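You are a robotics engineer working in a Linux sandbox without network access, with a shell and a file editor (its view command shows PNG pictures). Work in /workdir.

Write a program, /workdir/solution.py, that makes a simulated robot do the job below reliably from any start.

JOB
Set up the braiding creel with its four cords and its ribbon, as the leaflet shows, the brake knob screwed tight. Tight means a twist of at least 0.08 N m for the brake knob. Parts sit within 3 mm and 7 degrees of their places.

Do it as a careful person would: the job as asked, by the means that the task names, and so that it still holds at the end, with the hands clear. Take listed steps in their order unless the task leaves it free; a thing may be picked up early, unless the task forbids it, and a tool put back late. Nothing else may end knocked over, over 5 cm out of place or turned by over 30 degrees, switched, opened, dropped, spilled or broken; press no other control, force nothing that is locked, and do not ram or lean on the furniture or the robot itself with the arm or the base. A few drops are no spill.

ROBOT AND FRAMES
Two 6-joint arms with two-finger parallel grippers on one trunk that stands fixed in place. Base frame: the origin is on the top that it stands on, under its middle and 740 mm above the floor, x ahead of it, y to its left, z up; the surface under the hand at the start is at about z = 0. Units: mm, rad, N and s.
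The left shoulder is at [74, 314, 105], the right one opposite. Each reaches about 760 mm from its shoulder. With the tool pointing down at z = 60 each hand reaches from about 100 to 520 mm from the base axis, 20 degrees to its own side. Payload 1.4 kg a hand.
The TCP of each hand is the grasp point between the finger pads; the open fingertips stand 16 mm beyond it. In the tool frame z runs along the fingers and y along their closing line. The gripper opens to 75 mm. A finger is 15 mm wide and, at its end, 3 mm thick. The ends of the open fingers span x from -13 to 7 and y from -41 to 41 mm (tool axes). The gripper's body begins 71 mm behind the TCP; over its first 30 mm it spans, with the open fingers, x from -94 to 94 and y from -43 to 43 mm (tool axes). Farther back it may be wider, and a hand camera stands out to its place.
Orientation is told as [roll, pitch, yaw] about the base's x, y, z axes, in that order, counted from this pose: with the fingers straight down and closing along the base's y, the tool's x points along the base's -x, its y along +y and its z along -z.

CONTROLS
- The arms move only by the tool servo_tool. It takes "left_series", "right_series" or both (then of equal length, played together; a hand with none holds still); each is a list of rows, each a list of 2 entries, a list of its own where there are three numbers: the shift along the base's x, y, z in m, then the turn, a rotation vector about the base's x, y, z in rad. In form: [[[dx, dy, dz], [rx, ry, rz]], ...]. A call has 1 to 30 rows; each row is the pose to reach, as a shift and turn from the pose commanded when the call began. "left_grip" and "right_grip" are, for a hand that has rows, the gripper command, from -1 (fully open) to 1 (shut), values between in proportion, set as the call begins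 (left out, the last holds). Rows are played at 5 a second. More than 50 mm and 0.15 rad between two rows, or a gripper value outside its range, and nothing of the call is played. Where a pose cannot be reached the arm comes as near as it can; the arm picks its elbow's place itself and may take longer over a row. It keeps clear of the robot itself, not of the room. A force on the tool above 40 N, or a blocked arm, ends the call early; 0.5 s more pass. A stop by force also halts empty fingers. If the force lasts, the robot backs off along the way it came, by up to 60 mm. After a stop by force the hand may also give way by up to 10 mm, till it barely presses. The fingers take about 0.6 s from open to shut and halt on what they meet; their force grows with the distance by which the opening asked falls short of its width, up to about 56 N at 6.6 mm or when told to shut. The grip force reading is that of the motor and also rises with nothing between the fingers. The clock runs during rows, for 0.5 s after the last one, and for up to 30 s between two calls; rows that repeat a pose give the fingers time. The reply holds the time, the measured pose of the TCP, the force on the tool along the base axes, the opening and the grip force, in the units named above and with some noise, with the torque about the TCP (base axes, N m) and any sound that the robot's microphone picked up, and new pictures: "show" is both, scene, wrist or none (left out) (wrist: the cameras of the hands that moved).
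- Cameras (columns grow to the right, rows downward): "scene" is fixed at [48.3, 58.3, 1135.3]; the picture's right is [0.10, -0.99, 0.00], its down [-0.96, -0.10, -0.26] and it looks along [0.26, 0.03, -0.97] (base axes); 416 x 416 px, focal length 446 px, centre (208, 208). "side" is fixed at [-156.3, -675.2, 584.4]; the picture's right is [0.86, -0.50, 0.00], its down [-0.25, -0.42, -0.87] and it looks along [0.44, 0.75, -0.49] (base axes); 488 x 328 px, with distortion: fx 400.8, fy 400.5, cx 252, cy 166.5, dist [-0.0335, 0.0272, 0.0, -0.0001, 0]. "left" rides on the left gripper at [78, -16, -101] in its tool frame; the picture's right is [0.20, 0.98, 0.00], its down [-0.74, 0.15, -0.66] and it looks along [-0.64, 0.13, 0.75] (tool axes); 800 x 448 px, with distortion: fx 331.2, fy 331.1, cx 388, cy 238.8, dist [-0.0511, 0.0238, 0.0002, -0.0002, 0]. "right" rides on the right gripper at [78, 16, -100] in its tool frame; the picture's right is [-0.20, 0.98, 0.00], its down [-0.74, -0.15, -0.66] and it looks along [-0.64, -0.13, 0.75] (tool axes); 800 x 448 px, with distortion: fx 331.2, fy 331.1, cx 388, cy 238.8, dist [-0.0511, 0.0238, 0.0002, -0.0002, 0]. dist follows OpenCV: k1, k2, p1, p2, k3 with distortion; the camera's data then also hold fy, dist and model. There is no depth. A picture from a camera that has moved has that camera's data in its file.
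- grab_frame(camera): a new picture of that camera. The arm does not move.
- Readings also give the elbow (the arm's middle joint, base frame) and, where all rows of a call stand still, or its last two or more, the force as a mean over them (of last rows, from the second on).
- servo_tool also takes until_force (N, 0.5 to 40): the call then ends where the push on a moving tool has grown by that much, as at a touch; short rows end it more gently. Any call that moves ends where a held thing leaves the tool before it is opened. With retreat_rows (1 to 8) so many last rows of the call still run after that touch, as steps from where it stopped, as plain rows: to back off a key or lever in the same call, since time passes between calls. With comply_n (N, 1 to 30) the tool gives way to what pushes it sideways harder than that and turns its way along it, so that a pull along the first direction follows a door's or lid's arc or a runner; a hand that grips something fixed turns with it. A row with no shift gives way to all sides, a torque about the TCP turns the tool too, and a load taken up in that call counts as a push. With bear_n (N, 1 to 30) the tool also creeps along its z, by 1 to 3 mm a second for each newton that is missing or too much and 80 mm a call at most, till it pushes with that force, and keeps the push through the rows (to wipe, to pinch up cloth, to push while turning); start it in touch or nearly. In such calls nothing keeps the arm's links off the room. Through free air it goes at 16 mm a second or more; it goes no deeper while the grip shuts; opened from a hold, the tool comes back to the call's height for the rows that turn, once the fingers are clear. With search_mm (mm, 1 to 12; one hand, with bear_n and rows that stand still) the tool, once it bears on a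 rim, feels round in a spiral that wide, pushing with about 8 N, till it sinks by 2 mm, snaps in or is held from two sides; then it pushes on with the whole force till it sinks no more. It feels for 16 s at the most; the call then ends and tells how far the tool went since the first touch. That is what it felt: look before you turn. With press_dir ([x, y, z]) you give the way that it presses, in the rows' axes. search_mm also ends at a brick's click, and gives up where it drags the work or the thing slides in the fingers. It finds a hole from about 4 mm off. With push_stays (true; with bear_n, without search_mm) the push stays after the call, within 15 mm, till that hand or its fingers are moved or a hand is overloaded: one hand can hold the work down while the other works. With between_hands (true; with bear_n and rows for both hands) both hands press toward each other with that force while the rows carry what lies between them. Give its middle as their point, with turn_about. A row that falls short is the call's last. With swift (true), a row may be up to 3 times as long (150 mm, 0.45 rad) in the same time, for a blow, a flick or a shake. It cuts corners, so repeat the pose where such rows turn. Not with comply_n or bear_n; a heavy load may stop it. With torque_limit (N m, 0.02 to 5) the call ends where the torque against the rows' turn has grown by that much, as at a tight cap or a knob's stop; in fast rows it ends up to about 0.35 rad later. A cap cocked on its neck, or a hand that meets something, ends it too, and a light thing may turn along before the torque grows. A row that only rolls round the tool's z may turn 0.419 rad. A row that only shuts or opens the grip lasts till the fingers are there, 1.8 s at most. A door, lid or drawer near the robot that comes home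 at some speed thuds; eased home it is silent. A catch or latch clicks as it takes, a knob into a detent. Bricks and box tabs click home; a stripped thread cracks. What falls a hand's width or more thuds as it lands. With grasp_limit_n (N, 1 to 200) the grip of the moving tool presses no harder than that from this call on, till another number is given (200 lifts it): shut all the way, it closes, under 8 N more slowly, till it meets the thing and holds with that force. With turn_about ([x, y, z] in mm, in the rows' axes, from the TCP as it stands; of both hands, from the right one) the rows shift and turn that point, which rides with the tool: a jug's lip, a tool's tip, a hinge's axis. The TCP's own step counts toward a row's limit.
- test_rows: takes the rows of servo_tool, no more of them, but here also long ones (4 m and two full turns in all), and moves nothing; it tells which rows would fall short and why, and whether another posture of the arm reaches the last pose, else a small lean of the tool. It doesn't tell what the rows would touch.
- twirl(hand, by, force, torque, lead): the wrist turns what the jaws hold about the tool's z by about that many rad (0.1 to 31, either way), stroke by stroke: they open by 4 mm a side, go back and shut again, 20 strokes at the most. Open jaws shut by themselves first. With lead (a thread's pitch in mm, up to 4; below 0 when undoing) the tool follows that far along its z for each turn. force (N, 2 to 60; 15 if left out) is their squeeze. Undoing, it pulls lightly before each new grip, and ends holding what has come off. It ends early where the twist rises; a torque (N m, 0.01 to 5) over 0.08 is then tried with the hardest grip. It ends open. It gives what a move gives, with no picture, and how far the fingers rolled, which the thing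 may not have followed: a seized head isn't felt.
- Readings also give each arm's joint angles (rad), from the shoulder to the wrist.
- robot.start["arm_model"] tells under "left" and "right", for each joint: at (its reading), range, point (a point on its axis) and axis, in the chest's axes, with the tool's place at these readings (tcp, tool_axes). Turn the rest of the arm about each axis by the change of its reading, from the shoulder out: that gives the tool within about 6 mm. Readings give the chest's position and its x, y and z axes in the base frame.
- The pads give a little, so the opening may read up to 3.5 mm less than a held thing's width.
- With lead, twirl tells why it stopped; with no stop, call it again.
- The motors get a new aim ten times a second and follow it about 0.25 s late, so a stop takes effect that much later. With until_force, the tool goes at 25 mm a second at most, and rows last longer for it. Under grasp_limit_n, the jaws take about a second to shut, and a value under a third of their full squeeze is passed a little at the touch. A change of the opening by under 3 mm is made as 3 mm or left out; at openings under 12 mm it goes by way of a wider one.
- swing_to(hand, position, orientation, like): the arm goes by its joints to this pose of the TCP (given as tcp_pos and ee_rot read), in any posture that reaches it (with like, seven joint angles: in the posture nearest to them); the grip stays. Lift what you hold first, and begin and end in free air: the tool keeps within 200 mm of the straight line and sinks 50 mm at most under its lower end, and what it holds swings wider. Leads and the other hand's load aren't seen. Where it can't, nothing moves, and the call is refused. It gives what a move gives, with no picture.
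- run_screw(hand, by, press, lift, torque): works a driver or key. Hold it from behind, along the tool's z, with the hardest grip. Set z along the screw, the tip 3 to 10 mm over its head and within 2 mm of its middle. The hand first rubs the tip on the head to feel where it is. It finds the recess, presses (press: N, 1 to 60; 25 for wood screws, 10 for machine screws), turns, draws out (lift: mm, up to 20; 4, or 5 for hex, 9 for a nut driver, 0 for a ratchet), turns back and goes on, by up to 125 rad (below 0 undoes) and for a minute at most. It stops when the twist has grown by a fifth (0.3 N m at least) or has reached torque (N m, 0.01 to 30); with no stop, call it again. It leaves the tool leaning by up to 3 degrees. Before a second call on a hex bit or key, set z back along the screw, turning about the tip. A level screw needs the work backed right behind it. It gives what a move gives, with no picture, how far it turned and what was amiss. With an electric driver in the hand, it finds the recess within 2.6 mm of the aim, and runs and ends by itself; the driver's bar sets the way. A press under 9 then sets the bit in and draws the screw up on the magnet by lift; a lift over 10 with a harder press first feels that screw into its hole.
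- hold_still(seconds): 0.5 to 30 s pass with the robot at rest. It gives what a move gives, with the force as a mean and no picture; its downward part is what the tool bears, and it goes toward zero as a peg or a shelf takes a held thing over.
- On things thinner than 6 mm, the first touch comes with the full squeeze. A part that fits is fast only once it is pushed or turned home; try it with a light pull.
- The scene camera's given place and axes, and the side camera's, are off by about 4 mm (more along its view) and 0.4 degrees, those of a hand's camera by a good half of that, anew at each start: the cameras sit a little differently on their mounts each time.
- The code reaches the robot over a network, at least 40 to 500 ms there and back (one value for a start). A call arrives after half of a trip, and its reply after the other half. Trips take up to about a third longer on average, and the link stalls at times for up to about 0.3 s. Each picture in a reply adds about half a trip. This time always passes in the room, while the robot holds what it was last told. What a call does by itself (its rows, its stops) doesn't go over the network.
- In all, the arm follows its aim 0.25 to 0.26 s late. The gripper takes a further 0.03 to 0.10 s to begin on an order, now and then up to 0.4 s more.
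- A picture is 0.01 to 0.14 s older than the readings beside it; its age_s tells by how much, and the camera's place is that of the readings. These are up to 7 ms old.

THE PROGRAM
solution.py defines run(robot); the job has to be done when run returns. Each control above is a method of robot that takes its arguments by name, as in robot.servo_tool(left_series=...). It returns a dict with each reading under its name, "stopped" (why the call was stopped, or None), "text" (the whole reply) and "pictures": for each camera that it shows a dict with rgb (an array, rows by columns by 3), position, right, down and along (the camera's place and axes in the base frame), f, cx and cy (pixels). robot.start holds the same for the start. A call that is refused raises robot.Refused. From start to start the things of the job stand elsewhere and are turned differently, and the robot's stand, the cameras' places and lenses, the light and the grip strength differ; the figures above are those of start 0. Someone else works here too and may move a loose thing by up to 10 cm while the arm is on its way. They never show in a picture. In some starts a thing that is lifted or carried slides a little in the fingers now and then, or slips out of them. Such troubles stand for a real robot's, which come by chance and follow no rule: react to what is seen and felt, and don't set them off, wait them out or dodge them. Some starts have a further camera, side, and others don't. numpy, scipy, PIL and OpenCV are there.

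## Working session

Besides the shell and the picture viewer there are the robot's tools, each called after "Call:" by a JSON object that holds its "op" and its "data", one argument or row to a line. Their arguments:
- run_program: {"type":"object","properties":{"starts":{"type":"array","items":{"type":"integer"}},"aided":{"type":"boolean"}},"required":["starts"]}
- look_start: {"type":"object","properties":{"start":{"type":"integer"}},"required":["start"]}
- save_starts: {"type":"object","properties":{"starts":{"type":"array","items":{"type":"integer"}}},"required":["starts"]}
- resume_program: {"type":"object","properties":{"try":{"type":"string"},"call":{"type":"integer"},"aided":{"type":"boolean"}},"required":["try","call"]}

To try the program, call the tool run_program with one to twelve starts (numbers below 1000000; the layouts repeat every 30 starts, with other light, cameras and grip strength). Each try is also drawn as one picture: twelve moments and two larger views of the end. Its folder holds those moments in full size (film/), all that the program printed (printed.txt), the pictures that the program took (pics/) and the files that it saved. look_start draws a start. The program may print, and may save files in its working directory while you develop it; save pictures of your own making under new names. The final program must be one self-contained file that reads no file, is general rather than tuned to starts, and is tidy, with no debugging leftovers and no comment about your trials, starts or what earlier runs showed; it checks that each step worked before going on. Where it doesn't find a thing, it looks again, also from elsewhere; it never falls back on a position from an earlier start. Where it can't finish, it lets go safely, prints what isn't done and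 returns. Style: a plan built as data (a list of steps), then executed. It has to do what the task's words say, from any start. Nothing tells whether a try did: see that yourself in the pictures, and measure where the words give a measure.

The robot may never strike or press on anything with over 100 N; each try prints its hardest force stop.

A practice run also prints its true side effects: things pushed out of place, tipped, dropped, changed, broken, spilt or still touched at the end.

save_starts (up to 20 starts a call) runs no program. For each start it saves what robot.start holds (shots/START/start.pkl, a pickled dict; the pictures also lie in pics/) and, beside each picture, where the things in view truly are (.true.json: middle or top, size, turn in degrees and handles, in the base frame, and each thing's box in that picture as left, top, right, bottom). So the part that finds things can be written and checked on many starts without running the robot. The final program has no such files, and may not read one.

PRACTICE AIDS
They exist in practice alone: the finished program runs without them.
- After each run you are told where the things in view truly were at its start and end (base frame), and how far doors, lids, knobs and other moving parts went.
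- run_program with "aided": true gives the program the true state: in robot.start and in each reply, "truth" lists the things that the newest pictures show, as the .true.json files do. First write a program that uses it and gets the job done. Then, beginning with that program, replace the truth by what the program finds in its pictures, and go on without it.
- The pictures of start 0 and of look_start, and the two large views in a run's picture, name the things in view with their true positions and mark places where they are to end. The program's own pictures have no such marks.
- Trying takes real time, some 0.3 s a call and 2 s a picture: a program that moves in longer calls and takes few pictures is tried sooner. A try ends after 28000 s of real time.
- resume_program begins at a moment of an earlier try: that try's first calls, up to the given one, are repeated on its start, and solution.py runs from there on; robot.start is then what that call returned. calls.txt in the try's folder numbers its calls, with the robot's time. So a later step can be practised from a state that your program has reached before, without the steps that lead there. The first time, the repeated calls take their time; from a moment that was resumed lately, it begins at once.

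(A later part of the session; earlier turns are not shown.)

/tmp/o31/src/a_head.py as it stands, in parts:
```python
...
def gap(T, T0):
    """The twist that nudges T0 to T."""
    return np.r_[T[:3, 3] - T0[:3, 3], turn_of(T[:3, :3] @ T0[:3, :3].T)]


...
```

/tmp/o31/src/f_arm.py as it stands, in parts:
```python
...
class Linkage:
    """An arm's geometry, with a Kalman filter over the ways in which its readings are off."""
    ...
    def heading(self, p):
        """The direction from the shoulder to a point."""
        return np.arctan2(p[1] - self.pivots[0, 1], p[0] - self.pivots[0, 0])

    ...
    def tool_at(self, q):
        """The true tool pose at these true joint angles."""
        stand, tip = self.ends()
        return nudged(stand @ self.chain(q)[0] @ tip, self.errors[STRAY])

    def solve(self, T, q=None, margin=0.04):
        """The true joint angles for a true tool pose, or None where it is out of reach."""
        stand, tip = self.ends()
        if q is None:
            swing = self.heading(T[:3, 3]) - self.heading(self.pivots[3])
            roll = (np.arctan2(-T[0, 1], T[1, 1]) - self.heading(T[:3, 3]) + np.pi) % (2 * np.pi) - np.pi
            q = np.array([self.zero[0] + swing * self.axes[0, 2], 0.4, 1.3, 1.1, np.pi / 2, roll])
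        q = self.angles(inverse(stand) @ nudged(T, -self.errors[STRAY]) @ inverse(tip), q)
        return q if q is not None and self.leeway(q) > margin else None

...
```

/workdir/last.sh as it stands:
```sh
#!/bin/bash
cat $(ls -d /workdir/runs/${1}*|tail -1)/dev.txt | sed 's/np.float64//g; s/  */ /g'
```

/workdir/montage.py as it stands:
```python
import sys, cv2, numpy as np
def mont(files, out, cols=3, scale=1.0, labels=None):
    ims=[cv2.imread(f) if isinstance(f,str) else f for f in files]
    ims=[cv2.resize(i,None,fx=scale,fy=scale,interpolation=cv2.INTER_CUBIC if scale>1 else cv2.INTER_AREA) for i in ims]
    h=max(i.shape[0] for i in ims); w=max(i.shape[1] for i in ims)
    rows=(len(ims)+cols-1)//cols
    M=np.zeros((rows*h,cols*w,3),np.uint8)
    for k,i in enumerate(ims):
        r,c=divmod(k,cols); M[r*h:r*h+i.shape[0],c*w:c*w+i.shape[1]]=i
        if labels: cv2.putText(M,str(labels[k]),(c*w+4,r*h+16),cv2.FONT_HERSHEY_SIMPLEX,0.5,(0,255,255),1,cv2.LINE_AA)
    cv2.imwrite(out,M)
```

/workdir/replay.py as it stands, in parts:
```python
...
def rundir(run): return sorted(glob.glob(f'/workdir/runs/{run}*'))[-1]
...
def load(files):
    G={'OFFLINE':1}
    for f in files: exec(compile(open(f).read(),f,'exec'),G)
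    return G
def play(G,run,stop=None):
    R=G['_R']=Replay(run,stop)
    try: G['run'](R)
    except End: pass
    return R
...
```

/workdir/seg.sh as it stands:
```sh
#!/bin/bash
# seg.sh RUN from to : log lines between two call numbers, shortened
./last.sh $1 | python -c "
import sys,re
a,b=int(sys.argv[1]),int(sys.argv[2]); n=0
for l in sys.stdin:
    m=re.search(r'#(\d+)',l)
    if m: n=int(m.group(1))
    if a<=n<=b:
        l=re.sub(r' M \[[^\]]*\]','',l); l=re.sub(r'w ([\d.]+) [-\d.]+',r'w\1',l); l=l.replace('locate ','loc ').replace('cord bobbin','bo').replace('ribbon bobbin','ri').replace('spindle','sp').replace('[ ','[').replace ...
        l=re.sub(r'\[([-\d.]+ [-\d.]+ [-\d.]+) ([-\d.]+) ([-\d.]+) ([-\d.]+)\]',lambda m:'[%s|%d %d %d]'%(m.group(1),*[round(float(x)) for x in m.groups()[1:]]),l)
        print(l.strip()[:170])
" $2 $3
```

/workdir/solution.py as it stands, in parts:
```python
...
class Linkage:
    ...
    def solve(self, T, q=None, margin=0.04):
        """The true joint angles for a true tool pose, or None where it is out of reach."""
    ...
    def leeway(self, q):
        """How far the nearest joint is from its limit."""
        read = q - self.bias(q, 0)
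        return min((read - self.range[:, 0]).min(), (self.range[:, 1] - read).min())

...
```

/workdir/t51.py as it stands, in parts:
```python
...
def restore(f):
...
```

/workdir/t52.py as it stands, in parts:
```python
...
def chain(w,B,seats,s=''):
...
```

```bash
cd /workdir && ./last.sh "043*start156" | sed -n 1,140p | cut -c1-220
```

```text
 look l #8 [ -2.2 -0.4 -4. 32.7 -4.6 -14.3] 452/550 
 look l #10 [ 1. 0.3 -0.3 -3.7 -2.5 -6.9] 355/399 
 look l #12 [ 2.4 2.5 0.7 0. 11.3 -4.4] 350/407 
 look l #14 [-0.5 0.4 0.6 3.7 -5. -1.6] 543/645 
 look l #16 [ 0.1 -1.2 0.9 1.2 3.6 0.8] 391/459 
 look l #18 [-0.1 2.4 1. -2.4 -1.8 -3.5] 281/312 
 look r #21 [-1.6 0.2 2.4 13.1 41.9 -2.7] 477/597 
 look r #23 [ -2.4 0.4 -2. -1.6 -13.8 2.4] 410/528 
 look r #25 [-0.5 -3.1 -0.5 3.8 -1.7 5.1] 416/538 
 look r #27 [ 1. -1.1 0.8 1.2 -1. -0.4] 415/521 
 look r #29 [-1. 1.3 2.2 1.4 -7. 3.6] 448/584 
 look r #31 [ 0.6 -1.1 -0.3 5.8 6. -0.5] 213/252 
 seated 
 leads comb 13 0.68[ 70 -334 36] t1 0.29[ 164 -126 36] t0 0.24[ 137 -142 36] t0
 leads ribbon bobbin 13 0.90[ -42 -362 18] t0 0.90[ -42 -362 18] t0 0.90[ -42 -362 18] t0
 leads brake knob 13 0.62[ 138 -330 19] t0 0.62[ 138 -330 19] t0 0.62[ 138 -330 19] t0
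 leads brake disc 13 0.81[ -27 -465 15] t0 0.81[ -27 -465 15] t0 0.40[-181 -537 16] t53
 leads cord bobbin 13 0.82[-86 261 34] t0 0.82[ 5 325 34] t0 0.82[-86 261 34] t0 0.82[-86 261 34] t0 0.82[ 5 325 34] t0 0.82[ 5 325 34] t0
 leads spindle 13 0.73[95 99 52] t0 0.73[117 267 51] t0 0.71[ 95 353 51] t0 0.68[ 122 -150 51] t0 0.33[116 372 16] t106 0.33[116 372 16] t106
===== survey #33 42s leaflet [188. -77. -0.]
 found comb [ 70.2 -334. 9.4] True err [-0. 1.1 0.4] tilt 0/1
 found ribbon bobbin [ -41.9 -362. 9. ] True err [0. 1. 0.] tilt 0/0
 found brake knob [ 138.2 -330.1 9. ] True err [ 0.2 0.9 -0.5] tilt 0/0
 found brake disc [ -26.8 -465.5 9. ] True err [ 0.2 0.5 -0.5] tilt 0/0
 found cord bobbin [-85.8 261.5 9.2] True err [ 0.2 -0.5 0.2] tilt 0/0
 found cord bobbin [ 5.2 324.6 9.1] True err [ 0.2 -0.4 0.1] tilt 0/0
 found cord bobbin [-25.8 149.6 9.3] True err [ 0.2 -0.4 0.3] tilt 0/0
 found cord bobbin [182.3 287.8 -0.1] True err [ 0.2 -0.3 -0.1] tilt 0/0
 found spindle [95.1 98.9 9. ] True err [ 0.1 -0.1 0. ] tilt 0/0
 found spindle [117.1 266.6 8.9] True err [ 0.1 -0.4 -0.1] tilt 0/0
 found spindle [ 95.1 352.5 8.9] True err [ 0.1 -0.5 -0.1] tilt 0/0
 found spindle [ 122.1 -150. 8.9] True err [ 0.2 1. -0.1] tilt 0/0
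===== TROUBLE #33 the right arm cannot reach there
=== droptrouble the right arm cannot reach there
 look l #35 [-0.4 -0.3 -0.3 -0.1 -3. -0.2] 464/543 
 look l #37 [-0.2 0.4 0.4 -2.2 -0.4 -1.5] 354/384 
 look l #39 [ 0.7 -0.2 -0.2 1.1 4. -2.3] 343/392 
 look l #41 [-0.2 -0.1 -0.5 1.3 -1.4 0.9] 537/621 
 look l #43 [ 0.8 -0.9 0.2 0.2 3.9 1.2] 391/439 
 look l #45 [ 0. 1.6 0.8 -2.1 -1.6 -2.1] 280/293 
 look r #48 [ 0.6 0.2 -0.2 0.3 2.3 0.1] 468/548 
 look r #50 [-0.2 -0.1 -0. 0.1 -1.9 -0. ] 396/479 
 look r #52 [-0.9 -0.3 -0. 2.9 -2.4 1.4] 405/494 
 look r #54 [ 0.7 -0.6 -0.3 -0.3 2.3 0.7] 409/468 
 look r #56 [-0.2 0.6 0.8 -0.3 -4. 1.9] 429/520 
 look r #58 [ 0. -0.4 0. 1.4 2.5 1.2] 218/234 
 seated 
 leads comb 13 0.68[ 70 -334 36] t1 0.30[ 159 -129 27] t0 0.27[ 149 -135 36] t0
 leads ribbon bobbin 13 0.90[ -42 -362 18] t0 0.90[ -42 -362 18] t0 0.90[ -42 -362 18] t0
 leads brake knob 13 0.62[ 138 -330 19] t0 0.62[ 138 -330 19] t0 0.62[ 138 -330 19] t0
 leads brake disc 13 0.79[ -27 -465 15] t0 0.79[ -27 -465 15] t0 0.43[-167 -500 19] t52
 leads cord bobbin 13 0.83[-86 261 34] t0 0.83[-86 261 34] t0 0.82[ 5 325 34] t0 0.82[-86 261 34] t0 0.82[ 5 325 34] t0 0.81[ 5 325 34] t0
 leads spindle 13 0.73[95 99 52] t0 0.73[117 267 51] t0 0.72[ 95 353 51] t0 0.66[ 122 -150 51] t0 0.33[116 372 16] t106 0.20[-84 -44 44] t100
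===== survey #60 41s leaflet [188. -77. -0.]
 found comb [ 70.4 -333.9 9.3] True err [0.1 1.1 0.3] tilt 0/1
 found ribbon bobbin [ -41.9 -362.1 9.1] True err [0.1 0.9 0.1] tilt 0/0
 found brake knob [ 138.3 -330.2 8.9] True err [ 0.3 0.8 -0.6] tilt 0/0
 found brake disc [ -26.8 -465.5 9.1] True err [ 0.2 0.5 -0.4] tilt 0/0
 found cord bobbin [-85.8 261.5 9.3] True err [ 0.2 -0.5 0.3] tilt 0/0
 found cord bobbin [ 5.2 324.6 9.1] True err [ 0.2 -0.4 0.1] tilt 0/0
 found cord bobbin [-25.8 149.6 9.3] True err [ 0.2 -0.4 0.3] tilt 0/0
 found cord bobbin [182.1 287.6 -0.1] True err [ 0.1 -0.4 -0.1] tilt 0/0
 found spindle [95. 98.9 9. ] True err [ 0. -0.1 0. ] tilt 0/0
 found spindle [117. 266.6 8.9] True err [ 0. -0.4 -0.1] tilt 0/0
 found spindle [ 95.1 352.5 8.9] True err [ 0.1 -0.5 -0.1] tilt 0/0
 found spindle [ 122.2 -150. 8.9] True err [ 0.2 1. -0.1] tilt 0/0
=== CYCLE brake knob [ missing 0]
 look r #62 [ 7.1 -4. -3.1 -16.4 22.5 0.9] 49/98 
 locate brake knob 0.34 [ 1.1 -0.2 1. 0. 0.2 -0. ] [ 139.4 -330.5 9.9] err [1.4 0.5 0.4] tilt 0/0
 locate brake knob 0.39 [ 5.3 -1.2 -0.2 0.2 0.1 0. ] [ 143.5 -331.4 8.7] err [ 5.5 -0.4 -0.8] tilt 0/0
 locate brake knob 0.34 [-1.4 7.6 -0.1 -0.4 -0.1 -0. ] [ 136.8 -322.6 8.8] err [-1.2 8.4 -0.7] tilt 0/0
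===== TROUBLE #62 the brake knob is not where it was
=== droptrouble the brake knob is not where it was
 #63 grip F [-0.2, -0.4, 0.8] M [0.01, 0.04, 0.0] w 48.0 0.0 
 look l #67 [-0.7 -0.8 -0.4 0.2 -1.5 0.7] 469/548 
 look l #69 [-0. 0.5 0.7 -1.8 -0.3 -0.6] 345/378 
 look l #71 [ 0.7 0.1 -0.3 0.6 3.1 -0.2] 347/394 
 look l #73 [-0.1 0.1 -0.4 -0.6 -1.9 -0.7] 541/621 
 look l #75 [ 0.2 -0.7 0.5 -0.3 2. 0.1] 394/446 
 look l #77 [ 0.4 1.3 0.8 -1.5 -0.8 -1.1] 285/298 
 look r #80 [ 1.8 0.4 -0.5 -2.9 4.8 -0.7] 464/540 
 look r #82 [-0.7 -0.4 0. 1.5 -2.1 1.3] 390/474 
 look r #84 [-0.1 0.1 -0. 0.2 -1.6 1.5] 382/470 
 look r #86 [-0.9 -0.6 -0.3 -0.6 0.9 1.8] 428/489 
 look r #88 [-1.3 0.9 0.8 1.4 -3.6 0.5] 410/500 
 look r #90 [ 0.8 -0.3 -0.3 1.1 1. -0.8] 204/217 
 seated 
 leads comb 13 0.69[ 70 -334 36] t0 0.25[ 149 -135 36] t0 0.21[ 120 -152 36] t0
 leads ribbon bobbin 13 0.90[ -42 -362 18] t0 0.90[ -42 -362 18] t0 0.90[ -42 -362 18] t0
 leads brake knob 13 0.64[ 138 -330 19] t0 0.63[ 138 -330 19] t0 0.63[ 138 -330 19] t0
 leads brake disc 13 0.79[ -27 -466 15] t0 0.44[-161 -512 16] t51 0.32[-185 -497 20] t47
 leads cord bobbin 13 0.82[-86 261 34] t0 0.82[ 5 325 34] t0 0.82[ 5 325 34] t0 0.82[-86 261 34] t0 0.81[-86 261 34] t0 0.79[-26 150 34] t0
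 leads spindle 13 0.74[117 267 51] t0 0.73[95 99 52] t0 0.72[ 95 353 51] t0 0.67[ 122 -150 52] t0 0.34[117 372 16] t106 0.15[-120 13 43] t97
===== survey #92 40s leaflet [188. -78. -0.]
 found comb [ 70.3 -334.2 9.4] True err [0. 0.9 0.4] tilt 0/0
 found ribbon bobbin [ -41.9 -362.2 9.1] True err [0.1 0.8 0.1] tilt 0/0
 found brake knob [ 138.3 -330.3 8.9] True err [ 0.3 0.7 -0.6] tilt 0/0
 found brake disc [ -26.8 -465.5 9. ] True err [ 0.2 0.5 -0.5] tilt 0/0
 found cord bobbin [-85.8 261.4 9.2] True err [ 0.2 -0.6 0.2] tilt 0/0
 found cord bobbin [ 5.3 324.7 9.1] True err [ 0.3 -0.3 0.1] tilt 0/0
 found cord bobbin [-25.8 149.6 9.2] True err [ 0.1 -0.4 0.2] tilt 0/0
 found cord bobbin [182. 287.7 -0.1] True err [-0. -0.3 -0.1] tilt 0/0
 found spindle [117.1 266.6 8.9] True err [ 0.1 -0.4 -0.1] tilt 0/0
 found spindle [95.1 98.9 9.1] True err [ 0.1 -0.1 0.1] tilt 0/0
 found spindle [ 95.1 352.6 8.9] True err [ 0.1 -0.5 -0.1] tilt 0/0
 found spindle [ 122.1 -150.1 9. ] True err [ 0.1 0.9 -0. ] tilt 0/0
=== CYCLE brake knob [ missing 0]
===== TROUBLE #92 the right arm cannot reach there
=== droptrouble the right arm cannot reach there
 look l #94 [-0.5 -0.3 -0.6 -1.2 -2.7 0.2] 466/549 
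 look l #96 [-0.1 0.4 0.6 -1.2 0.2 -0.9] 345/376 
 look l #98 [ 0.6 -0. -0.3 1.4 2. 1.4] 347/398 
 look l #100 [-0.4 0.1 -0.2 -0.7 -0.8 -1. ] 542/616 
 look l #102 [ 0.4 -0.7 0.4 1.2 1.7 0.6] 385/442 
 look l #104 [ 0.5 0.9 0.5 -1.6 -0.6 -1.1] 280/291 
 look r #107 [ 0.6 0.1 -0.4 -0.5 1.7 -1. ] 471/549 
 look r #109 [-0.6 -0.1 0.1 -0.2 -1.7 1.3] 387/475 
 look r #111 [-0.4 -0.3 0.2 4.2 -3.8 0.9] 393/477 
 look r #113 [-0.4 -0.2 -0.5 -0.1 1.6 3.7] 422/490 
 look r #115 [-1.2 0.6 0.9 0.8 -2.3 -0. ] 413/505 
 look r #117 [ 0.8 -0.2 -0.1 0.9 0.2 0. ] 204/219 
 seated 
 leads comb 13 0.67[ 70 -334 36] t1 0.26[ 150 -135 36] t0 0.20[ 120 -151 36] t0
 leads ribbon bobbin 13 0.90[ -42 -362 18] t0 0.90[ -42 -362 18] t0 0.90[ -42 -362 18] t0
 leads brake knob 13 0.65[ 138 -330 19] t0 0.63[ 138 -330 19] t0 0.63[ 138 -330 19] t0
 leads brake disc 13 0.80[ -27 -465 15] t0 0.42[-161 -513 17] t51 0.40[-171 -545 21] t51
 leads cord bobbin 13 0.83[ 5 325 34] t0 0.83[-86 261 34] t0 0.83[-86 261 34] t0 0.82[-86 261 34] t0 0.82[ 5 325 34] t0 0.80[-26 150 34] t0
 leads spindle 13 0.73[95 99 52] t0 0.73[117 267 51] t0 0.72[ 95 353 51] t0 0.67[ 122 -150 51] t0 0.33[116 372 16] t106 0.33[116 372 16] t106
===== survey #119 37s leaflet [188. -77. -0.]
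 found comb [ 70.4 -334.1 9.3] True err [0.1 0.9 0.3] tilt 0/1
 found ribbon bobbin [ -41.9 -362.2 9.1] True err [0.1 0.8 0.1] tilt 0/0
 found brake knob [ 138.1 -330.3 8.9] True err [ 0.1 0.7 -0.6] tilt 0/0
 found brake disc [ -26.7 -465.5 9. ] True err [ 0.3 0.5 -0.5] tilt 0/0
 found cord bobbin [ 5.3 324.7 9.1] True err [ 0.3 -0.3 0.1] tilt 0/0
 found cord bobbin [-85.8 261.4 9.3] True err [ 0.2 -0.6 0.3] tilt 0/0
 found cord bobbin [-25.9 149.6 9.3] True err [ 0.1 -0.4 0.3] tilt 0/0
 found cord bobbin [182. 287.8 -0.1] True err [-0. -0.3 -0.1] tilt 0/0
 found spindle [95.1 98.9 9. ] True err [ 0.1 -0.1 0. ] tilt 0/0
 found spindle [117.1 266.7 8.9] True err [ 0.1 -0.3 -0.1] tilt 0/0
 found spindle [ 95. 352.6 8.9] True err [ 0. -0.4 -0.1] tilt 0/0
```

```bash
cd /workdir && ./seg.sh "043*start152" 104 230 | cut -c1-200 | grep -v "found\|leads\| look . #1[2-5]"
```

```text
look l #104 [-1.1 -1.6 0.4|-2 -4 -3] 205/222
loc brake knob 0.78 [-4.2 -0.4 0.2|0 0 -15] [-60.2 -155.2 24.9] err [0.6 0.7 -0.1] tilt 90/90
===== #104 brake knob R t-52 p32 r26/60 c4.9 [-60 -155 25]>[-62 -162 12] 11s
look r #109 [-1.8 -4.7 -1.9|-11 0 -3] 396/486
loc brake knob 0.74 [-0.9 0.1 0.3|0 0 2] [-61.1 -155.1 25.1] err [-0.3 0.8 0.2] tilt 90/90
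loc brake knob 0.73 [-1. 0. 0.3|0 0 1] [-61.2 -155.2 25.2] err [-0.4 0.7 0.2] tilt 90/90
loc brake knob 0.75 [-1. 0. 0.3|0 0 -2] [-61.2 -155.2 25.2] err [-0.4 0.7 0.2] tilt 90/90
#110 miss [0.8 0.2 0.2|6 -3 -4] F [0.4 -1.5 -0.4] w46.9
#111 miss [-0.5 -1.2 0.2|0 0 0] F [-0.1 0.4 1.2] w46.9
look r #112 [1.2 -1.3 0.5|-1 1 0] 328/402
loc brake knob 0.86 [-0.1 -0.1 0.|0 1 -8] [-61.2 -155.2 25.2] err [-0.4 0.7 0.2] tilt 90/90
loc brake knob 0.87 [-0.1 -0.1 0.|0 1 -6] [-61.2 -155.2 25.2] err [-0.4 0.7 0.2] tilt 90/90
loc brake knob 0.86 [-0.1 -0.1 0.|0 1 -8] [-61.2 -155.2 25.2] err [-0.4 0.7 0.2] tilt 90/90
#113 miss [-1.6 -1.7 -1.3|-3 4 3] F [0.2 0.3 -0.3] w46.9
#114 miss [-1.3 -1.7 -1.7|0 5 -1] F [-0.2 -2.0 -0.3] w46.9
#115 miss [0.9 0.7 -0.1|0 -1 -4] F [0.1 -1.6 -0.7] w46.9
#116 grip F [-0.6 -0.6 -0.7] w30.9
look r #117 [0.2 -0. 0.3|0 -1 0] 360/442 held 41/68 [-60.9 -155.2 25.6]err [-0.1 0.7 0.6] tilt 90/90
loc brake knob 0.83 [-0.6 -0.4 -0.7|-6 12 -1] [-61.5 -155.6 24.9] err [-0.8 0.3 0.] tilt 90/89
loc brake knob 0.83 [-0.6 -0.4 -0.7|-7 12 -1] [-61.6 -155.6 24.9] err [-0.8 0.3 0.] tilt 90/89
loc brake knob 0.60 [-11.2 -5.7 3.7|-32 62 -116] [-72.2 -160.9 29.3] err [-11.9 -3.8 5.1] tilt 90/86
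regard [-61.6 -155.6 24.8] err [-0.8 0.3 -0.1] tilt 90/89
===== TROUBLE #118 the right arm cannot reach there
#119 grip F [0.4 -1.0 -1.8] w30.9 [-63.3 -159.2 46.4]
look r #122 [-0.6 -0.5 -0.2|-2 1 1] 399/510 held 61/70 [-63.4 -159.2 38.8]err [-0.6 0.7 0.] tilt 90/89
loc brake knob 0.82 [-0.1 0.1 0.1|0 -1 3] [-63.5 -159.1 38.9] err [-0.7 0.7 0.2] tilt 90/89
loc brake knob 0.83 [-0.1 0.1 0.1|0 -1 6] [-63.5 -159.1 38.9] err [-0.6 0.8 0.1] tilt 90/89
loc brake knob 0.57 [-7.6 -7.1 1.6|-89 150 -244] [-71. -166.3 40.4] err [-9. -4. 3.4] tilt 90/79
regard [-63.4 -159.1 39.] err [-0.6 0.8 0.2] tilt 90/89
#123 miss [-0.9 -0.5 1.8|-7 6 -1] F [-1.9 -1.3 4.1] w30.9 [-61.1 -155.7 24.6]
#124 grip F [-0.3 0.2 1.2] w47.9 [-59.8 -152.7 24.9]
look r #126 [0.6 -0.3 -0.2|1 -2 0] 426/526
loc brake knob 0.78 [0.5 -0.9 0.3|0 1 0] [-59.7 -156.1 25.] err [0.1 0.8 -0.] tilt 90/90
#127 grip F [-0.4 -0.3 -1.7] w47.9
look l #131 [-0.4 -0.6 -0.2|-2 -2 3] 487/546
look l #133 [-0.2 0.7 0.7|0 -2 0] 350/376
look l #135 [0.7 -0.9 -0.7|1 2 1] 408/472
look l #137 [-0.1 0.9 -0.4|-1 0 -3] 573/628
look l #139 [0.4 -0.7 -0.1|-1 4 2] 420/482
look l #141 [0.3 0.8 1.2|-1 0 -1] 307/321
look r #144 [0.5 0.4 -0.1|-2 3 -3] 435/508
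look r #146 [-0.4 -0.1 0.2|2 -4 -2] 358/433
look r #148 [-0.3 -0.7 0.3|4 0 1] 392/452
look r #150 [0.5 -0.2 -0.5|-4 1 3] 403/461
look r #152 [0.2 -0.2 1.|-1 0 -2] 387/456
look r #154 [-0.2 0.4 -0.5|0 2 0] 193/208
seated
look l #158 [-1.8 1.2 0.7|-5 2 -7] 460/536
look l #160 [0.8 -0.8 -0.4|2 0 -1] 226/238
look r #163 [-0.2 -0.2 -0.9|3 4 0] 388/434
===== survey #163 45s leaflet [186. -72. -0.]
===== #163 brake knob R t-52 p32 r26/60 c4.9 [-59 -156 25]>[-62 -162 12] 11s
look r #165 [-0.1 -0.5 -0.3|-1 -1 0] 417/515
loc brake knob 0.75 [-1.1 -0.2 0.2|0 0 -2] [-60.3 -156.3 25.3] err [-0.5 0.6 0.3] tilt 90/90
loc brake knob 0.75 [-1.4 -0.4 0.5|0 0 -5] [-60.6 -156.5 25.5] err [-0.8 0.5 0.5] tilt 90/90
loc brake knob 0.75 [-1.4 -0.4 0.4|0 0 -6] [-60.6 -156.5 25.5] err [-0.8 0.5 0.5] tilt 90/90
#166 miss [1.1 -0.8 -0.9|1 0 -4] F [-0.7 -1.1 0.2] w47.3
#167 miss [1.1 -0.2 -0.7|-2 0 -4] F [0.6 -1.0 0.4] w47.3
look r #168 [1.3 -0.9 0.6|-1 1 -2] 316/396
loc brake knob 0.84 [-0.2 -0.2 -0.|0 1 -2] [-60.5 -156.5 25.2] err [-0.7 0.4 0.2] tilt 90/90
loc brake knob 0.84 [-0.1 -0.2 -0.1|0 1 -3] [-60.4 -156.5 25.2] err [-0.6 0.4 0.2] tilt 90/90
loc brake knob 0.84 [-0.2 -0.2 -0.|0 1 -3] [-60.5 -156.5 25.2] err [-0.7 0.4 0.3] tilt 90/90
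#169 miss [1. 0.4 -0.2|1 -2 0] F [-0.2 0.3 1.2] w47.3
#170 grip F [-0.2 -0.5 2.0] w31.3
look r #171 [0.3 -0.2 -0.|-1 1 0] 354/437 held 63/68 [-60.2 -156.8 24.9]err [-1.4 0.1 -0.] tilt 90/90
loc brake knob 0.85 [0.2 -0.3 -0.|-5 10 -8] [-60. -157.1 24.9] err [-1.2 -0.1 0.] tilt 90/89
loc brake knob 0.86 [0.2 -0.4 -0.|-6 10 -8] [-60. -157.2 24.9] err [-1.3 -0.2 0.] tilt 90/89
loc brake knob 0.64 [-9.5 -5.6 3.2|-56 92 -127] [-69.7 -162.4 28.2] err [-11.4 -4.3 4.3] tilt 90/84
regard [-60.1 -157. 25.1] err [-1.4 -0. 0.2] tilt 90/89
===== TROUBLE #172 the right arm cannot reach there
#173 grip F [0.3 0.6 -1.5] w31.3 [-61. -158.7 47.5]
look r #176 [-0.9 0. -0.3|-1 -1 2] 394/509 held 62/69 [-61.5 -158. 41.9]err [-0.6 0.8 0.2] tilt 90/89
loc brake knob 0.84 [-0.2 0. 0.2|2 -3 6] [-61.7 -158. 42.1] err [-0.8 0.7 0.3] tilt 90/89
loc brake knob 0.83 [-0.2 -0. 0.2|2 -4 4] [-61.7 -158.1 42.1] err [-0.8 0.7 0.3] tilt 90/89
loc brake knob 0.56 [-7.9 -6.4 3.5|-48 56 -194] [-69.4 -164.4 45.4] err [-9.3 -3.7 4.4] tilt 90/85
regard [-61.5 -158.1 42.2] err [-0.6 0.7 0.3] tilt 90/89
#177 miss [-1.5 -1.1 1.7|-6 7 3] F [-0.9 -1.0 2.8] w31.3 [-60.8 -157.2 24.5]
#178 grip F [0.2 -0.6 1.7] w48.3 [-59. -154.5 25.4]
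look r #180 [1.1 -0.2 0.|1 -1 -2] 429/523
loc brake knob 0.82 [0.8 -3.1 0.3|0 1 -5] [-58.4 -159.2 25.] err [-0.6 0.7 0.] tilt 90/90
#181 grip F [0.8 0.2 -0.8] w48.3
look l #185 [-0.2 -0.5 0.1|0 -2 4] 475/541
look l #187 [-0.2 0.3 0.3|-2 0 0] 350/376
look l #189 [0.8 -0.8 -0.6|0 3 2] 402/467
look l #191 [0.1 0.7 -0.4|-1 1 -2] 571/627
look l #193 [0.5 -0.4 0.4|1 2 2] 416/479
look l #195 [0.2 1. 1.|-1 0 0] 305/317
look r #198 [0.1 0.8 0.|-1 3 -3] 436/511
look r #200 [-0.5 -0.3 0.2|3 -3 0] 358/433
look r #202 [-0.1 -0.5 0.2|2 -2 -1] 398/457
look r #204 [0.5 -0.1 -0.6|-2 1 3] 403/454
look r #206 [0.1 0.5 0.8|-1 0 1] 390/465
look r #208 [-0.2 0.1 -0.4|-1 2 0] 196/212
seated
look l #212 [-1.4 1.1 0.5|-4 1 -6] 451/525
look l #214 [0.5 -0.7 -0.8|1 0 -2] 220/232
look r #218 [0.1 -0.4 -0.7|3 0 -1] 352/395
===== survey #218 42s leaflet [185. -72. -0.]
===== #218 brake knob R t-52 p32 r25/60 c5.6 [-58 -159 25]>[-62 -162 12] 11s
look r #220 [0.6 -0.9 -0.|-2 1 0] 411/502
loc brake knob 0.76 [-1.1 -0.3 0.3|0 0 -11] [-59.1 -159.4 25.3] err [-1.3 0.6 0.3] tilt 90/90
loc brake knob 0.77 [-1.4 -0.3 0.4|0 0 -8] [-59.3 -159.4 25.5] err [-1.5 0.5 0.5] tilt 90/90
loc brake knob 0.77 [-1.4 -0.3 0.4|0 0 -9] [-59.3 -159.4 25.4] err [-1.5 0.5 0.5] tilt 90/90
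#221 miss [0. -0.7 1.7|1 -2 3] F [0.5 -0.4 2.0] w47.3
look r #222 [0.6 -0.7 0.6|0 1 -1] 325/399
loc brake knob 0.86 [-0.3 -0.4 0.|0 0 -2] [-59.4 -159.8 25.3] err [-1.6 0.2 0.3] tilt 90/90
loc brake knob 0.85 [-0.4 -0.4 0.|0 0 -3] [-59.4 -159.8 25.4] err [-1.7 0.2 0.4] tilt 90/90
loc brake knob 0.85 [-0.4 -0.4 0.|0 0 -3] [-59.5 -159.8 25.4] err [-1.7 0.2 0.4] tilt 90/90
#223 miss [0.1 -0.5 1.2|1 -2 3] F [0.2 -0.6 1.0] w47.3
#224 grip F [0.0 -0.2 0.6] w31.3
look r #225 [0.1 -0.1 -0.|0 0 0] 362/447 held 59/68 [-59.3 -159.9 25.3]err [-1.5 0.1 0.3] tilt 90/90
loc brake knob 0.83 [0.3 -0.3 -0.3|-7 13 -1] [-59. -160.2 25.] err [-1.2 -0.2 0.1] tilt 90/89
loc brake knob 0.84 [0.2 -0.3 -0.3|-7 14 1] [-59.1 -160.3 25.] err [-1.3 -0.3 0.2] tilt 90/89
loc brake knob 0.54 [-9.2 -5.1 3.2|-45 85 -106] [-68.5 -165. 28.5] err [-11.2 -4. 4.5] tilt 90/84
regard [-59. -160.2 25.] err [-1.2 -0.2 0.2] tilt 90/89
===== TROUBLE #226 the right arm cannot reach there
#227 grip F [-0.1 -0.5 -1.8] w31.3 [-59.9 -162.4 45.3]
look r #230 [-1.1 0.2 -0.4|-1 -2 2] 397/501 held 62/68 [-60.2 -163. 39.3]err [-1.4 0.9 0.5] tilt 90/89
loc brake knob 0.84 [0.2 0. -0.1|-2 4 -4] [-60. -163. 39.2] err [-1.2 0.9 0.4] tilt 90/89
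loc brake knob 0.85 [0.2 -0. -0.1|-3 4 -6] [-60.1 -163. 39.2] err [-1.3 0.9 0.4] tilt 90/89
loc brake knob 0.60 [-8.1 -5.5 1.7|-81 132 -160] [-68.4 -168.6 41.] err [-10.1 -3.1 3.7] tilt 90/80
regard [-59.8 -163.1 39.2] err [-1. 0.8 0.4] tilt 90/89
```

```bash
cd /workdir && cat t50.py t51.py; ls runs | tail -20; ls v/*.pkl
```

```text
import io,contextlib,sys
from replay import *
def upto(run,n):
    G=load([rundir(run)+'/solution.py']); W=G['Worker']; i0=W.__init__; keep=[]
    def init(s,*a): keep.append(s); i0(s,*a)
    W.__init__=init
    with contextlib.redirect_stdout(io.StringIO()): play(G,run,n)
    w=keep[0]
    pickle.dump(dict(errors=[a.errors for a in w.arms],stand=w.bench.stand,leaflet=w.bench.leaflet.T,parts=[(p.kind.name,p.T,bool(p.seat),p.flat) for p in w.bench.parts],start=w.robot.start),open(f'v/state_{run}_{n}.pkl','wb'))
if __name__=='__main__': upto(sys.argv[1],int(sys.argv[2]))
from t35 import *
def restore(f):
    d=pickle.load(open(f,'rb'))
    class Rb: start=d['start']
    w=Worker(Rb,[]); B=w.bench; B.leaflet.T=d['leaflet']; seats=[x for _,s in PLAN for x in s]
    for a,e in zip(w.arms,d['errors']): a.errors=e
    for n,T,seated,flat in d['parts']:
        p=Part(KN[n],T); p.flat=flat; B.parts.append(p)
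        if seated: p.seat=[x for x in seats if x.holds(p)][0]
    return w,B
if __name__=='__main__':
    w,B=restore('v/state_035_start135_169.pkl'); p=B.loose(KNOB)[0]; pl=Planner(B,w.arms,p); x=PLAN[2][1][0]
    for a in w.arms:
        print(a.side,a.errors[:12].round(3))
        for t in np.radians([0,8,12,16,24,32]):
            g=pl.grasp(KNOB.pinches[0],t,p.T); c,T=pl.best_spin(a,g,32,x.T,HOVER)
            print(np.degrees(t).round(),'%.2f'%c,'' if T is None else [None if (q:=a.solve(raised(T,h)@inverse(g),margin=-1)) is None else round(a.leeway(q),3) for h in (0,25,35)])
033_start12
033_start31
034_start133
034_start142
034_start65
034_start69
034_start77
034_start84
035_start123
035_start124
035_start127
035_start134
035_start135
035_start140
042_start127
042_start135
043_start150
043_start151
043_start152
043_start156
v/ba.pkl
v/carries_028_start35.pkl
v/carries_028_start37.pkl
v/carries_028_start39.pkl
v/carries_028_start43.pkl
v/carries_028_start47.pkl
v/carries_028_start52.pkl
v/found_023_start37.pkl
v/found_023_start39.pkl
v/found_023_start43.pkl
v/found_023_start44.pkl
v/found_023_start45.pkl
v/found_023_start47.pkl
v/found_023_start50.pkl
v/found_023_start52.pkl
v/found_023_start54.pkl
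v/found_023_start63.pkl
v/lag.pkl
v/looks_016.pkl
v/looks_019.pkl
v/looks_023_start37.pkl
v/looks_023_start39.pkl
v/looks_023_start43.pkl
v/looks_023_start44.pkl
v/looks_023_start45.pkl
v/looks_023_start47.pkl
v/looks_023_start50.pkl
v/looks_023_start52.pkl
v/looks_023_start54.pkl
v/looks_023_start63.pkl
v/state_035_start127_252.pkl
v/state_035_start135_169.pkl
v/true_cams.pkl
```

```bash
cd /workdir && cat replay.py && cat > t53.py <<'EOF'
# replay a run until a "cannot reach" trouble in travel, and inspect the IK
import io,contextlib,sys
from replay import *
run,n=sys.argv[1],int(sys.argv[2])
G=load([rundir(run)+'/solution.py']); W=G['Worker']; t0=W.travel; log=[]
def travel(s,arm,T,width=None):
    q=arm.solve(T,margin=0.02)
    if q is None:
        q=arm.solve(T,margin=-9); q2=arm.solve(T,arm.q,margin=-9)
        c=s.carry
        qs=[arm.solve(x@G['inverse'](c.grasp),margin=-9) for x in (c.source,c.goal)]
        f=lambda q:None if q is None else (q.round(2).tolist(),round(arm.leeway(q),3))
        log.append(('default',f(q),'from here',f(q2),'planned',[f(x) for x in qs],'range',arm.range.round(2).tolist(),'T',T.round(2).tolist()))
        pickle.dump((T,arm.side,arm.errors,s.robot.start),open(f'v/ik_{run}.pkl','wb'))
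    return t0(s,arm,T,width)
W.travel=travel
with contextlib.redirect_stdout(io.StringIO()): play(G,run,n)
for l in log: print(*l,sep='\n ')
EOF
(timeout 550 python t53.py 043_start156 34 > v/o1.txt 2>&1 & timeout 550 python t53.py 043_start152 119 > v/o2.txt 2>&1; wait); cat v/o1.txt v/o2.txt
```

```text
import glob,pickle,cv2,numpy as np,os,sys
from montage import mont
class Refused(Exception): pass
class End(BaseException): pass
def rundir(run): return sorted(glob.glob(f'/workdir/runs/{run}*'))[-1]
class Replay:
    Refused=Refused
    def __init__(s,run,stop=None):
        s.dir=rundir(run); s.L=pickle.load(open(s.dir+'/log.pkl','rb')); s.i=0; s.stop=stop; s.files={}
        for cam in ('left','right','scene','side'):
            F=sorted(glob.glob(f'{s.dir}/pics/*_{cam}.png'),key=lambda f:int(os.path.basename(f).split('_')[0]))
            I=[i for i,l in enumerate(s.L) if isinstance(l[2],dict) and cam in l[2].get('pictures',{})]
            if len(F)!=len(I): print('pictures',cam,len(F),len(I))
            s.files.update({(i,cam):f for i,f in zip(I,F)})
        s.start=s.get(0)
    def get(s,i):
        r=s.L[i][2]
        if isinstance(r,str): raise Refused(r)
        r=dict(r); r['pictures']={k:{**p,'rgb':cv2.imread(s.files[i,k])[...,::-1].copy()} for k,p in r.get('pictures',{}).items()}
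        return r
    def __getattr__(s,name):
        def call(**kw):
            s.i+=1
            if s.i>=len(s.L) or (s.stop and s.i>s.stop): raise End()
            if s.L[s.i][0]!=name or s.L[s.i][1].get('show')!=kw.get('show'): print('DIVERGED at',s.i,s.L[s.i][0],name); raise End()
            return s.get(s.i)
        return call
def load(files):
    G={'OFFLINE':1}
    for f in files: exec(compile(open(f).read(),f,'exec'),G)
    return G
def play(G,run,stop=None):
    R=G['_R']=Replay(run,stop)
    try: G['run'](R)
    except End: pass
    return R
def draw(view,bodies,others=(),k=1,box=None,gamma=.7,label=None):
    im=np.clip(getattr(view,'raw',view.rgb),0,255); im=(255*(im/255)**gamma).astype(np.uint8)[...,::-1]
    x0,y0,x1,y1=[int(v) for v in box] if box is not None else (0,0,*view.size)
    x0=max(x0,0);y0=max(y0,0)
    im=cv2.resize(np.ascontiguousarray(im[y0:y1,x0:x1]),None,fx=k,fy=k,interpolation=cv2.INTER_CUBIC)
    for i,b in enumerate(bodies):
        _,uv,_=view.outline(b,others)
        for u in (uv-[x0,y0]+.5)*k-.5: cv2.circle(im,tuple((u*16).round().astype(int)),12 if k>1.5 else 6,[(0,255,0),(255,0,255),(0,255,255),(255,255,0)][i%4],-1,cv2.LINE_AA,4)
    if label is not None: cv2.putText(im,str(label),(4,16),0,.5,(0,255,255),1,cv2.LINE_AA)
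    return im
def keepraw(G):
    V=G['View']; i0=V.__init__
    def init(s,p): i0(s,p); s.raw=p['rgb']; s.n=G['_R'].i if '_R' in G else 0
    V.__init__=init
default
 ([-0.01, 1.59, -0.63, 2.29, 1.31, 1.2], np.float64(-0.698))
 from here
 ([-0.01, 0.74, 1.11, 1.4, 1.31, 1.2], np.float64(0.193))
 planned
 [([-0.01, 0.76, 1.22, 1.27, 1.31, 1.2], np.float64(0.321)), ([0.22, -0.39, 2.42, 0.65, 0.68, -0.59], np.float64(0.601))]
 range
 [[-2.58, 3.02], [-1.54, 2.06], [0.03, 3.05], [-1.54, 1.54], [0.03, 3.11], [-2.06, 2.06]]
 T
 [[-0.32, 0.94, -0.09, 138.25], [0.91, 0.33, 0.26, -330.41], [0.28, 0.0, -0.96, 65.2], [0.0, 0.0, 0.0, 1.0]]
default
 ([0.6, 1.86, -0.97, 2.54, 1.04, 1.05], np.float64(-1.009))
 from here
 ([0.6, 0.68, 1.45, 1.3, 1.04, 1.05], np.float64(0.234))
 planned
 [([1.05, 0.05, 2.25, 0.25, 1.89, 0.45], np.float64(0.793)), ([0.6, 0.71, 1.49, 1.24, 1.03, 1.05], np.float64(0.293))]
 range
 [[-2.58, 3.02], [-1.54, 2.06], [0.03, 3.05], [-1.54, 1.54], [0.03, 3.11], [-2.06, 2.06]]
 T
 [[-0.72, 0.5, -0.49, -61.7], [0.41, 0.87, 0.28, -161.89], [0.56, -0.0, -0.83, 50.19], [0.0, 0.0, 0.0, 1.0]]
```

```bash
cd /workdir && cat t35.py | head -20; cat > t54.py <<'EOF'
from t51 import *
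import time
w,B=restore('v/state_035_start135_169.pkl')
def mk(mode):
    def angles(self,T,q):
        scale = np.repeat([1, 200], 3)
        for i in range(25):
            now, jacobian, _ = self.chain(q)
            miss, jacobian = gap(T, now) * scale, jacobian * scale[:, None]
            if np.abs(miss).max() < 0.01:
                its.append(i); return q
            step = np.linalg.solve(jacobian.T @ jacobian + 4 * np.eye(6), jacobian.T @ miss)
            if mode==0: q = q + step * min(1, 0.5 / np.abs(step).max())
            if mode==1: q = q + step * min(1, 0.5 / np.abs(step).max()); q[2]=max(q[2],0.3)
            if mode==2: q = q + step * min(1, 0.5 / np.abs(step).max()); q[2]=.24+abs(q[2]-.24)
            if mode==3: q = q + np.clip(step,-.4,.4)
            if mode==4: 
                q0=q[2]; q = q + step * min(1, 0.5 / np.abs(step).max()); q[2]=max(q[2],(q0+.24)/2)
            if mode==5: 
                q0=q[2]; q = q + np.clip(step,-.5,.5); q[2]=max(q[2],(q0+.24)/2)
        return None
    return angles
rng=np.random.default_rng(0); S=[]
for a in w.arms:
    k=0
    while k<1200:
        q=rng.uniform([-1.4,-.8,.5,-1.4,.3,-1.9],[1.4,1.5,2.8,1.5,2.8,1.9]); T=a.tool_at(q)
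        if 10<T[2,3]<170 and T[2,2]<-.15 and abs(T[2,1])<.55 and a.leeway(q)>.05 and -200<T[0,3]<220 and -560<T[1,3]<420: S.append((a,q,T)); k+=1
for mode in range(6):
    Linkage.angles=mk(mode); its=[]; t=time.time(); r=[a.solve(T) for a,q,T in S]
    bad=[(q,x) for (a,q,T),x in zip(S,r) if x is None]
    print(mode,'fail',len(bad),'other',sum(x is not None and np.abs(x-q).max()>.05 for (a,q,T),x in zip(S,r)),'its %.1f'%np.mean(its),'%.1fs'%(time.time()-t))
    if mode in(0,5): print(np.array([q for q,_ in bad[:10]]).round(2))
EOF
python t54.py
```

```text
from dev import *
import time,sys
class R:
    def __init__(s,n): s.start=pickle.load(open(f'shots/{n%30}/start.pkl','rb'))
def showc(c):
    f=lambda T:np.degrees(c.arm.solve(T@inverse(c.grasp))[5]).round()
    return '%s%s t%d p%d r%d/%d c%.1f%s'%(c.part.kind.name.split()[-1][:2],c.arm.side[0].upper(),np.degrees(np.arctan2(-c.grasp[0,2],-c.grasp[2,2])).round(),c.width,f(c.source),f(c.goal),c.cost,'' if c.seat else '>%s az%d'%(c.goal[:2,3].round().astype(int),np.degrees(np.arctan2(c.goal[1,2],c.goal[0,2]))))
def setup(run):
    w=Worker(R(int(run[9:])),[]); B=w.bench; P=true_parts(run); found=[Part(KN[n],T) for n,T in pickle.load(open(f'v/found_{run}.pkl','rb'))]
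    for p in P:
        if p.t['tilt']>5:
            c=[f for f in found if f.kind is p.kind and np.linalg.norm(f.middle-p.c)<8]
            az=np.arctan2(c[0].axis[1],c[0].axis[0]) if c else (0 if p.t['tilt']>90 or p.kind is BOBBIN else -np.pi/2)
            p.T=pose(p.c,turn(az*Z)@turn(np.radians(p.t['tilt'])*Y))@pose(-p.shape.middle); p.flat=False
            print('   ',p.kind.name,p.c.round(),p.t['tilt'],np.degrees(az).round(),bool(c))
    B.parts=P; B.leaflet.T=pose((179,-60,0))
    for l in loadlog(run):
        for t in (l[2].get('truth') or []) if isinstance(l[2],dict) else []:
            if t['name']=='leaflet': lf=t
            if t['name']=='creel base': cb=t
0 fail 332 other 0 its 5.6 1.7s
[[ 0.46  0.12  2.47  0.71  2.74 -1.13]
 [ 1.24  0.11  2.37  0.46  2.66 -1.46]
 [-1.12 -0.04  2.44  0.95  0.96  1.6 ]
 [ 0.57  0.28  1.8   0.37  0.95  1.77]
 [ 0.45  0.09  2.11  0.96  1.26 -1.79]
 [-0.49  0.31  2.57  0.64  0.31  1.38]
 [-0.59 -0.2   1.95  1.36  1.55  1.72]
 [ 0.93  0.82  0.79  1.5   2.2  -1.07]
 [-0.16  0.71  1.76  0.77  0.63  1.78]
 [ 0.51  0.13  2.2   0.41  2.52 -1.65]]
1 fail 332 other 0 its 5.6 1.8s
2 fail 324 other 0 its 5.7 1.8s
3 fail 359 other 0 its 6.1 1.9s
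4 fail 324 other 0 its 5.7 1.7s
5 fail 323 other 0 its 5.7 1.8s
[[ 1.24  0.01  2.75  1.11  2.67 -0.72]
 [ 0.46  0.12  2.47  0.71  2.74 -1.13]
 [ 1.24  0.11  2.37  0.46  2.66 -1.46]
 [-1.12 -0.04  2.44  0.95  0.96  1.6 ]
 [ 0.57  0.28  1.8   0.37  0.95  1.77]
 [ 0.45  0.09  2.11  0.96  1.26 -1.79]
 [-0.49  0.31  2.57  0.64  0.31  1.38]
 [-0.59 -0.2   1.95  1.36  1.55  1.72]
 [-0.16  0.71  1.76  0.77  0.63  1.78]
 [ 0.51  0.13  2.2   0.41  2.52 -1.65]]
```

```bash
cd /workdir && cat >> t54.py <<'EOF'
print('---')
for a,q,T in S[:6]+S[-6:]:
    swing = a.heading(T[:3, 3]) - a.heading(a.pivots[3])
    roll = (np.arctan2(-T[0, 1], T[1, 1]) - a.heading(T[:3, 3]) + np.pi) % (2 * np.pi) - np.pi
    print(q.round(2), round(a.zero[0] + swing * a.axes[0, 2],2), round(roll,2), a.axes[0].round(2), a.solve(T,margin=-99) if a.solve(T,margin=-99) is None else a.solve(T,margin=-99).round(2))
EOF
python t54.py | sed -n '/---/,$p'
```

```text
---
[ 1.05  0.29  2.6   0.82  2.59 -1.42] 0.11 -2.42 [ 0.  0. -1.] [ 1.05  0.29  2.6   0.82  2.59 -1.42]
[0.48 0.95 0.75 0.41 1.33 0.43] 0.55 0.11 [ 0.  0. -1.] [0.48 0.95 0.75 0.41 1.33 0.43]
[ 0.16  0.09  1.93  0.32  1.15 -0.75] 0.22 -0.74 [ 0.  0. -1.] [ 0.16  0.09  1.93  0.32  1.15 -0.75]
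[-0.08 -0.05  2.19  1.05  1.11 -1.31] -0.01 -1.26 [ 0.  0. -1.] [-0.08 -0.05  2.19  1.05  1.11 -1.31]
[-1.14 -0.24  2.35  1.04  1.27  1.19] -0.8 1.55 [ 0.  0. -1.] [-1.14 -0.24  2.35  1.04  1.27  1.19]
[ 0.52  0.04  2.59  1.    2.44 -1.49] -0.47 -2.51 [ 0.  0. -1.] [ 0.52  0.04  2.59  1.    2.44 -1.49]
[ 0.58 -0.22  2.5  -0.23  2.37  0.03] 0.27 -0.44 [0. 0. 1.] [ 0.58 -0.22  2.5  -0.23  2.37  0.03]
[ 1.12  0.06  2.1  -0.05  1.9   0.38] 1.03 -0.38 [0. 0. 1.] [ 1.12  0.06  2.1  -0.05  1.9   0.38]
[ 0.56  0.31  1.97  0.93  2.04 -1.07] 0.23 1.44 [0. 0. 1.] [ 0.56  0.31  1.97  0.93  2.04 -1.07]
[0.01 0.33 1.57 1.47 0.94 0.82] 0.45 -1.41 [0. 0. 1.] [0.01 0.33 1.57 1.47 0.94 0.82]
[1.12 0.46 1.78 1.38 1.98 1.3 ] 1.0 -1.16 [0. 0. 1.] [1.12 0.46 1.78 1.38 1.98 1.3 ]
[-0.15  0.21  2.54  0.57  0.52  1.07] 0.6 -2.08 [0. 0. 1.] [-0.15  0.21  2.54  0.57  0.52 -5.22]
```

```bash
cd /workdir && cat > t55.py <<'EOF'
exec(open('t54.py').read().split('for mode in range')[0])
Linkage.angles=mk(0)
a=w.arms[0]; print(a.pivots.round(), a.flange.round(2))
def seed(mode):
    def f(self,T):
        p=T[:3,3]-(0 if mode==0 else 170)*T[:3,2]
        swing = self.heading(p) - self.heading(self.pivots[3])
        roll = (np.arctan2(-T[0, 1], T[1, 1]) - self.heading(p) + np.pi) % (2 * np.pi) - np.pi
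        return np.array([self.zero[0] + swing * self.axes[0, 2], 0.4, 1.3 if mode<2 else 1.7, 1.1 if mode<2 else .8, np.pi / 2, -roll*self.axes[0,2]])
    return f
for m in (0,4):
  Linkage.angles=mk(m)
  for mode in range(3):
    f=seed(mode); its=[]; t=time.time(); r=[a.solve(T,f(a,T)) for a,q,T in S]
    bad=[(q,a.solve(T,f(a,T),margin=-99)) for (a,q,T),x in zip(S,r) if x is None]
    print(m,mode,'fail',len(bad),'other',sum(x is not None and np.abs(x-q).max()>.05 for (a,q,T),x in zip(S,r)),'its %.1f'%np.mean(its),'%.1fs'%(time.time()-t))
    for q,x in bad[:4]: print('   ',q.round(2),x if x is None else x.round(2))
EOF
python t55.py
```

```text
[[-332.  173.   64.]
 [-312.  173.  105.]
 [-200.  173.  344.]
 [  52.  173.  351.]
 [  90.  173.  276.]
 [  50.  172.  242.]] [[ -1.    -0.02  -0.02   4.05]
 [ -0.02   1.    -0.01 170.07]
 [  0.02  -0.01  -1.   111.3 ]
 [  0.     0.     0.     1.  ]]
0 0 fail 0 other 0 its 4.7 1.6s
0 1 fail 0 other 0 its 4.4 1.6s
0 2 fail 0 other 0 its 4.2 1.5s
4 0 fail 0 other 0 its 4.7 1.7s
4 1 fail 0 other 0 its 4.4 1.7s
4 2 fail 0 other 0 its 4.2 1.5s
```

```bash
cd /workdir && python - <<'EOF'
s=open('src/f_arm.py').read()
old="""            q = np.array([self.zero[0] + swing * self.axes[0, 2], 0.4, 1.3, 1.1, np.pi / 2, roll])
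"""
new="""            q = np.array([self.zero[0] + swing * self.axes[0, 2], 0.4, 1.3, 1.1, np.pi / 2, -roll * self.axes[0, 2]])
"""
assert old in s
open('src/f_arm.py','w').write(s.replace(old,new))
EOF
cat show.py; timeout 560 python show.py 043_start156 62
```

```text
# usage: show.py RUN n1,n2,... [k] [cols] : replays a run and draws those looks with the model's edges
import sys,io,contextlib
from replay import *
run=sys.argv[1]; want=[int(a) for a in sys.argv[2].split(',')]; k=float(sys.argv[3]) if len(sys.argv)>3 else 1; cols=int(sys.argv[4]) if len(sys.argv)>4 else 2
G=load([rundir(run)+'/solution.py']); keepraw(G); ims=[]; B=G['Bench']; l0=B.look
def look(s,arm,*a,**kw):
    v=l0(s,arm,*a,**kw)
    if v.n in want:
        w,h=v.size/k; box=None if k<=1 else (388-w/2,250-h/2,388+w/2,250+h/2)
        ims.append(draw(v,s.bodies,s.bodies,k,box,label=v.n)[::-1,::-1].copy())
    return v
B.look=look
with contextlib.redirect_stdout(io.StringIO()): play(G,run,max(want)+1)
mont(ims,'v/a.png',cols)
```

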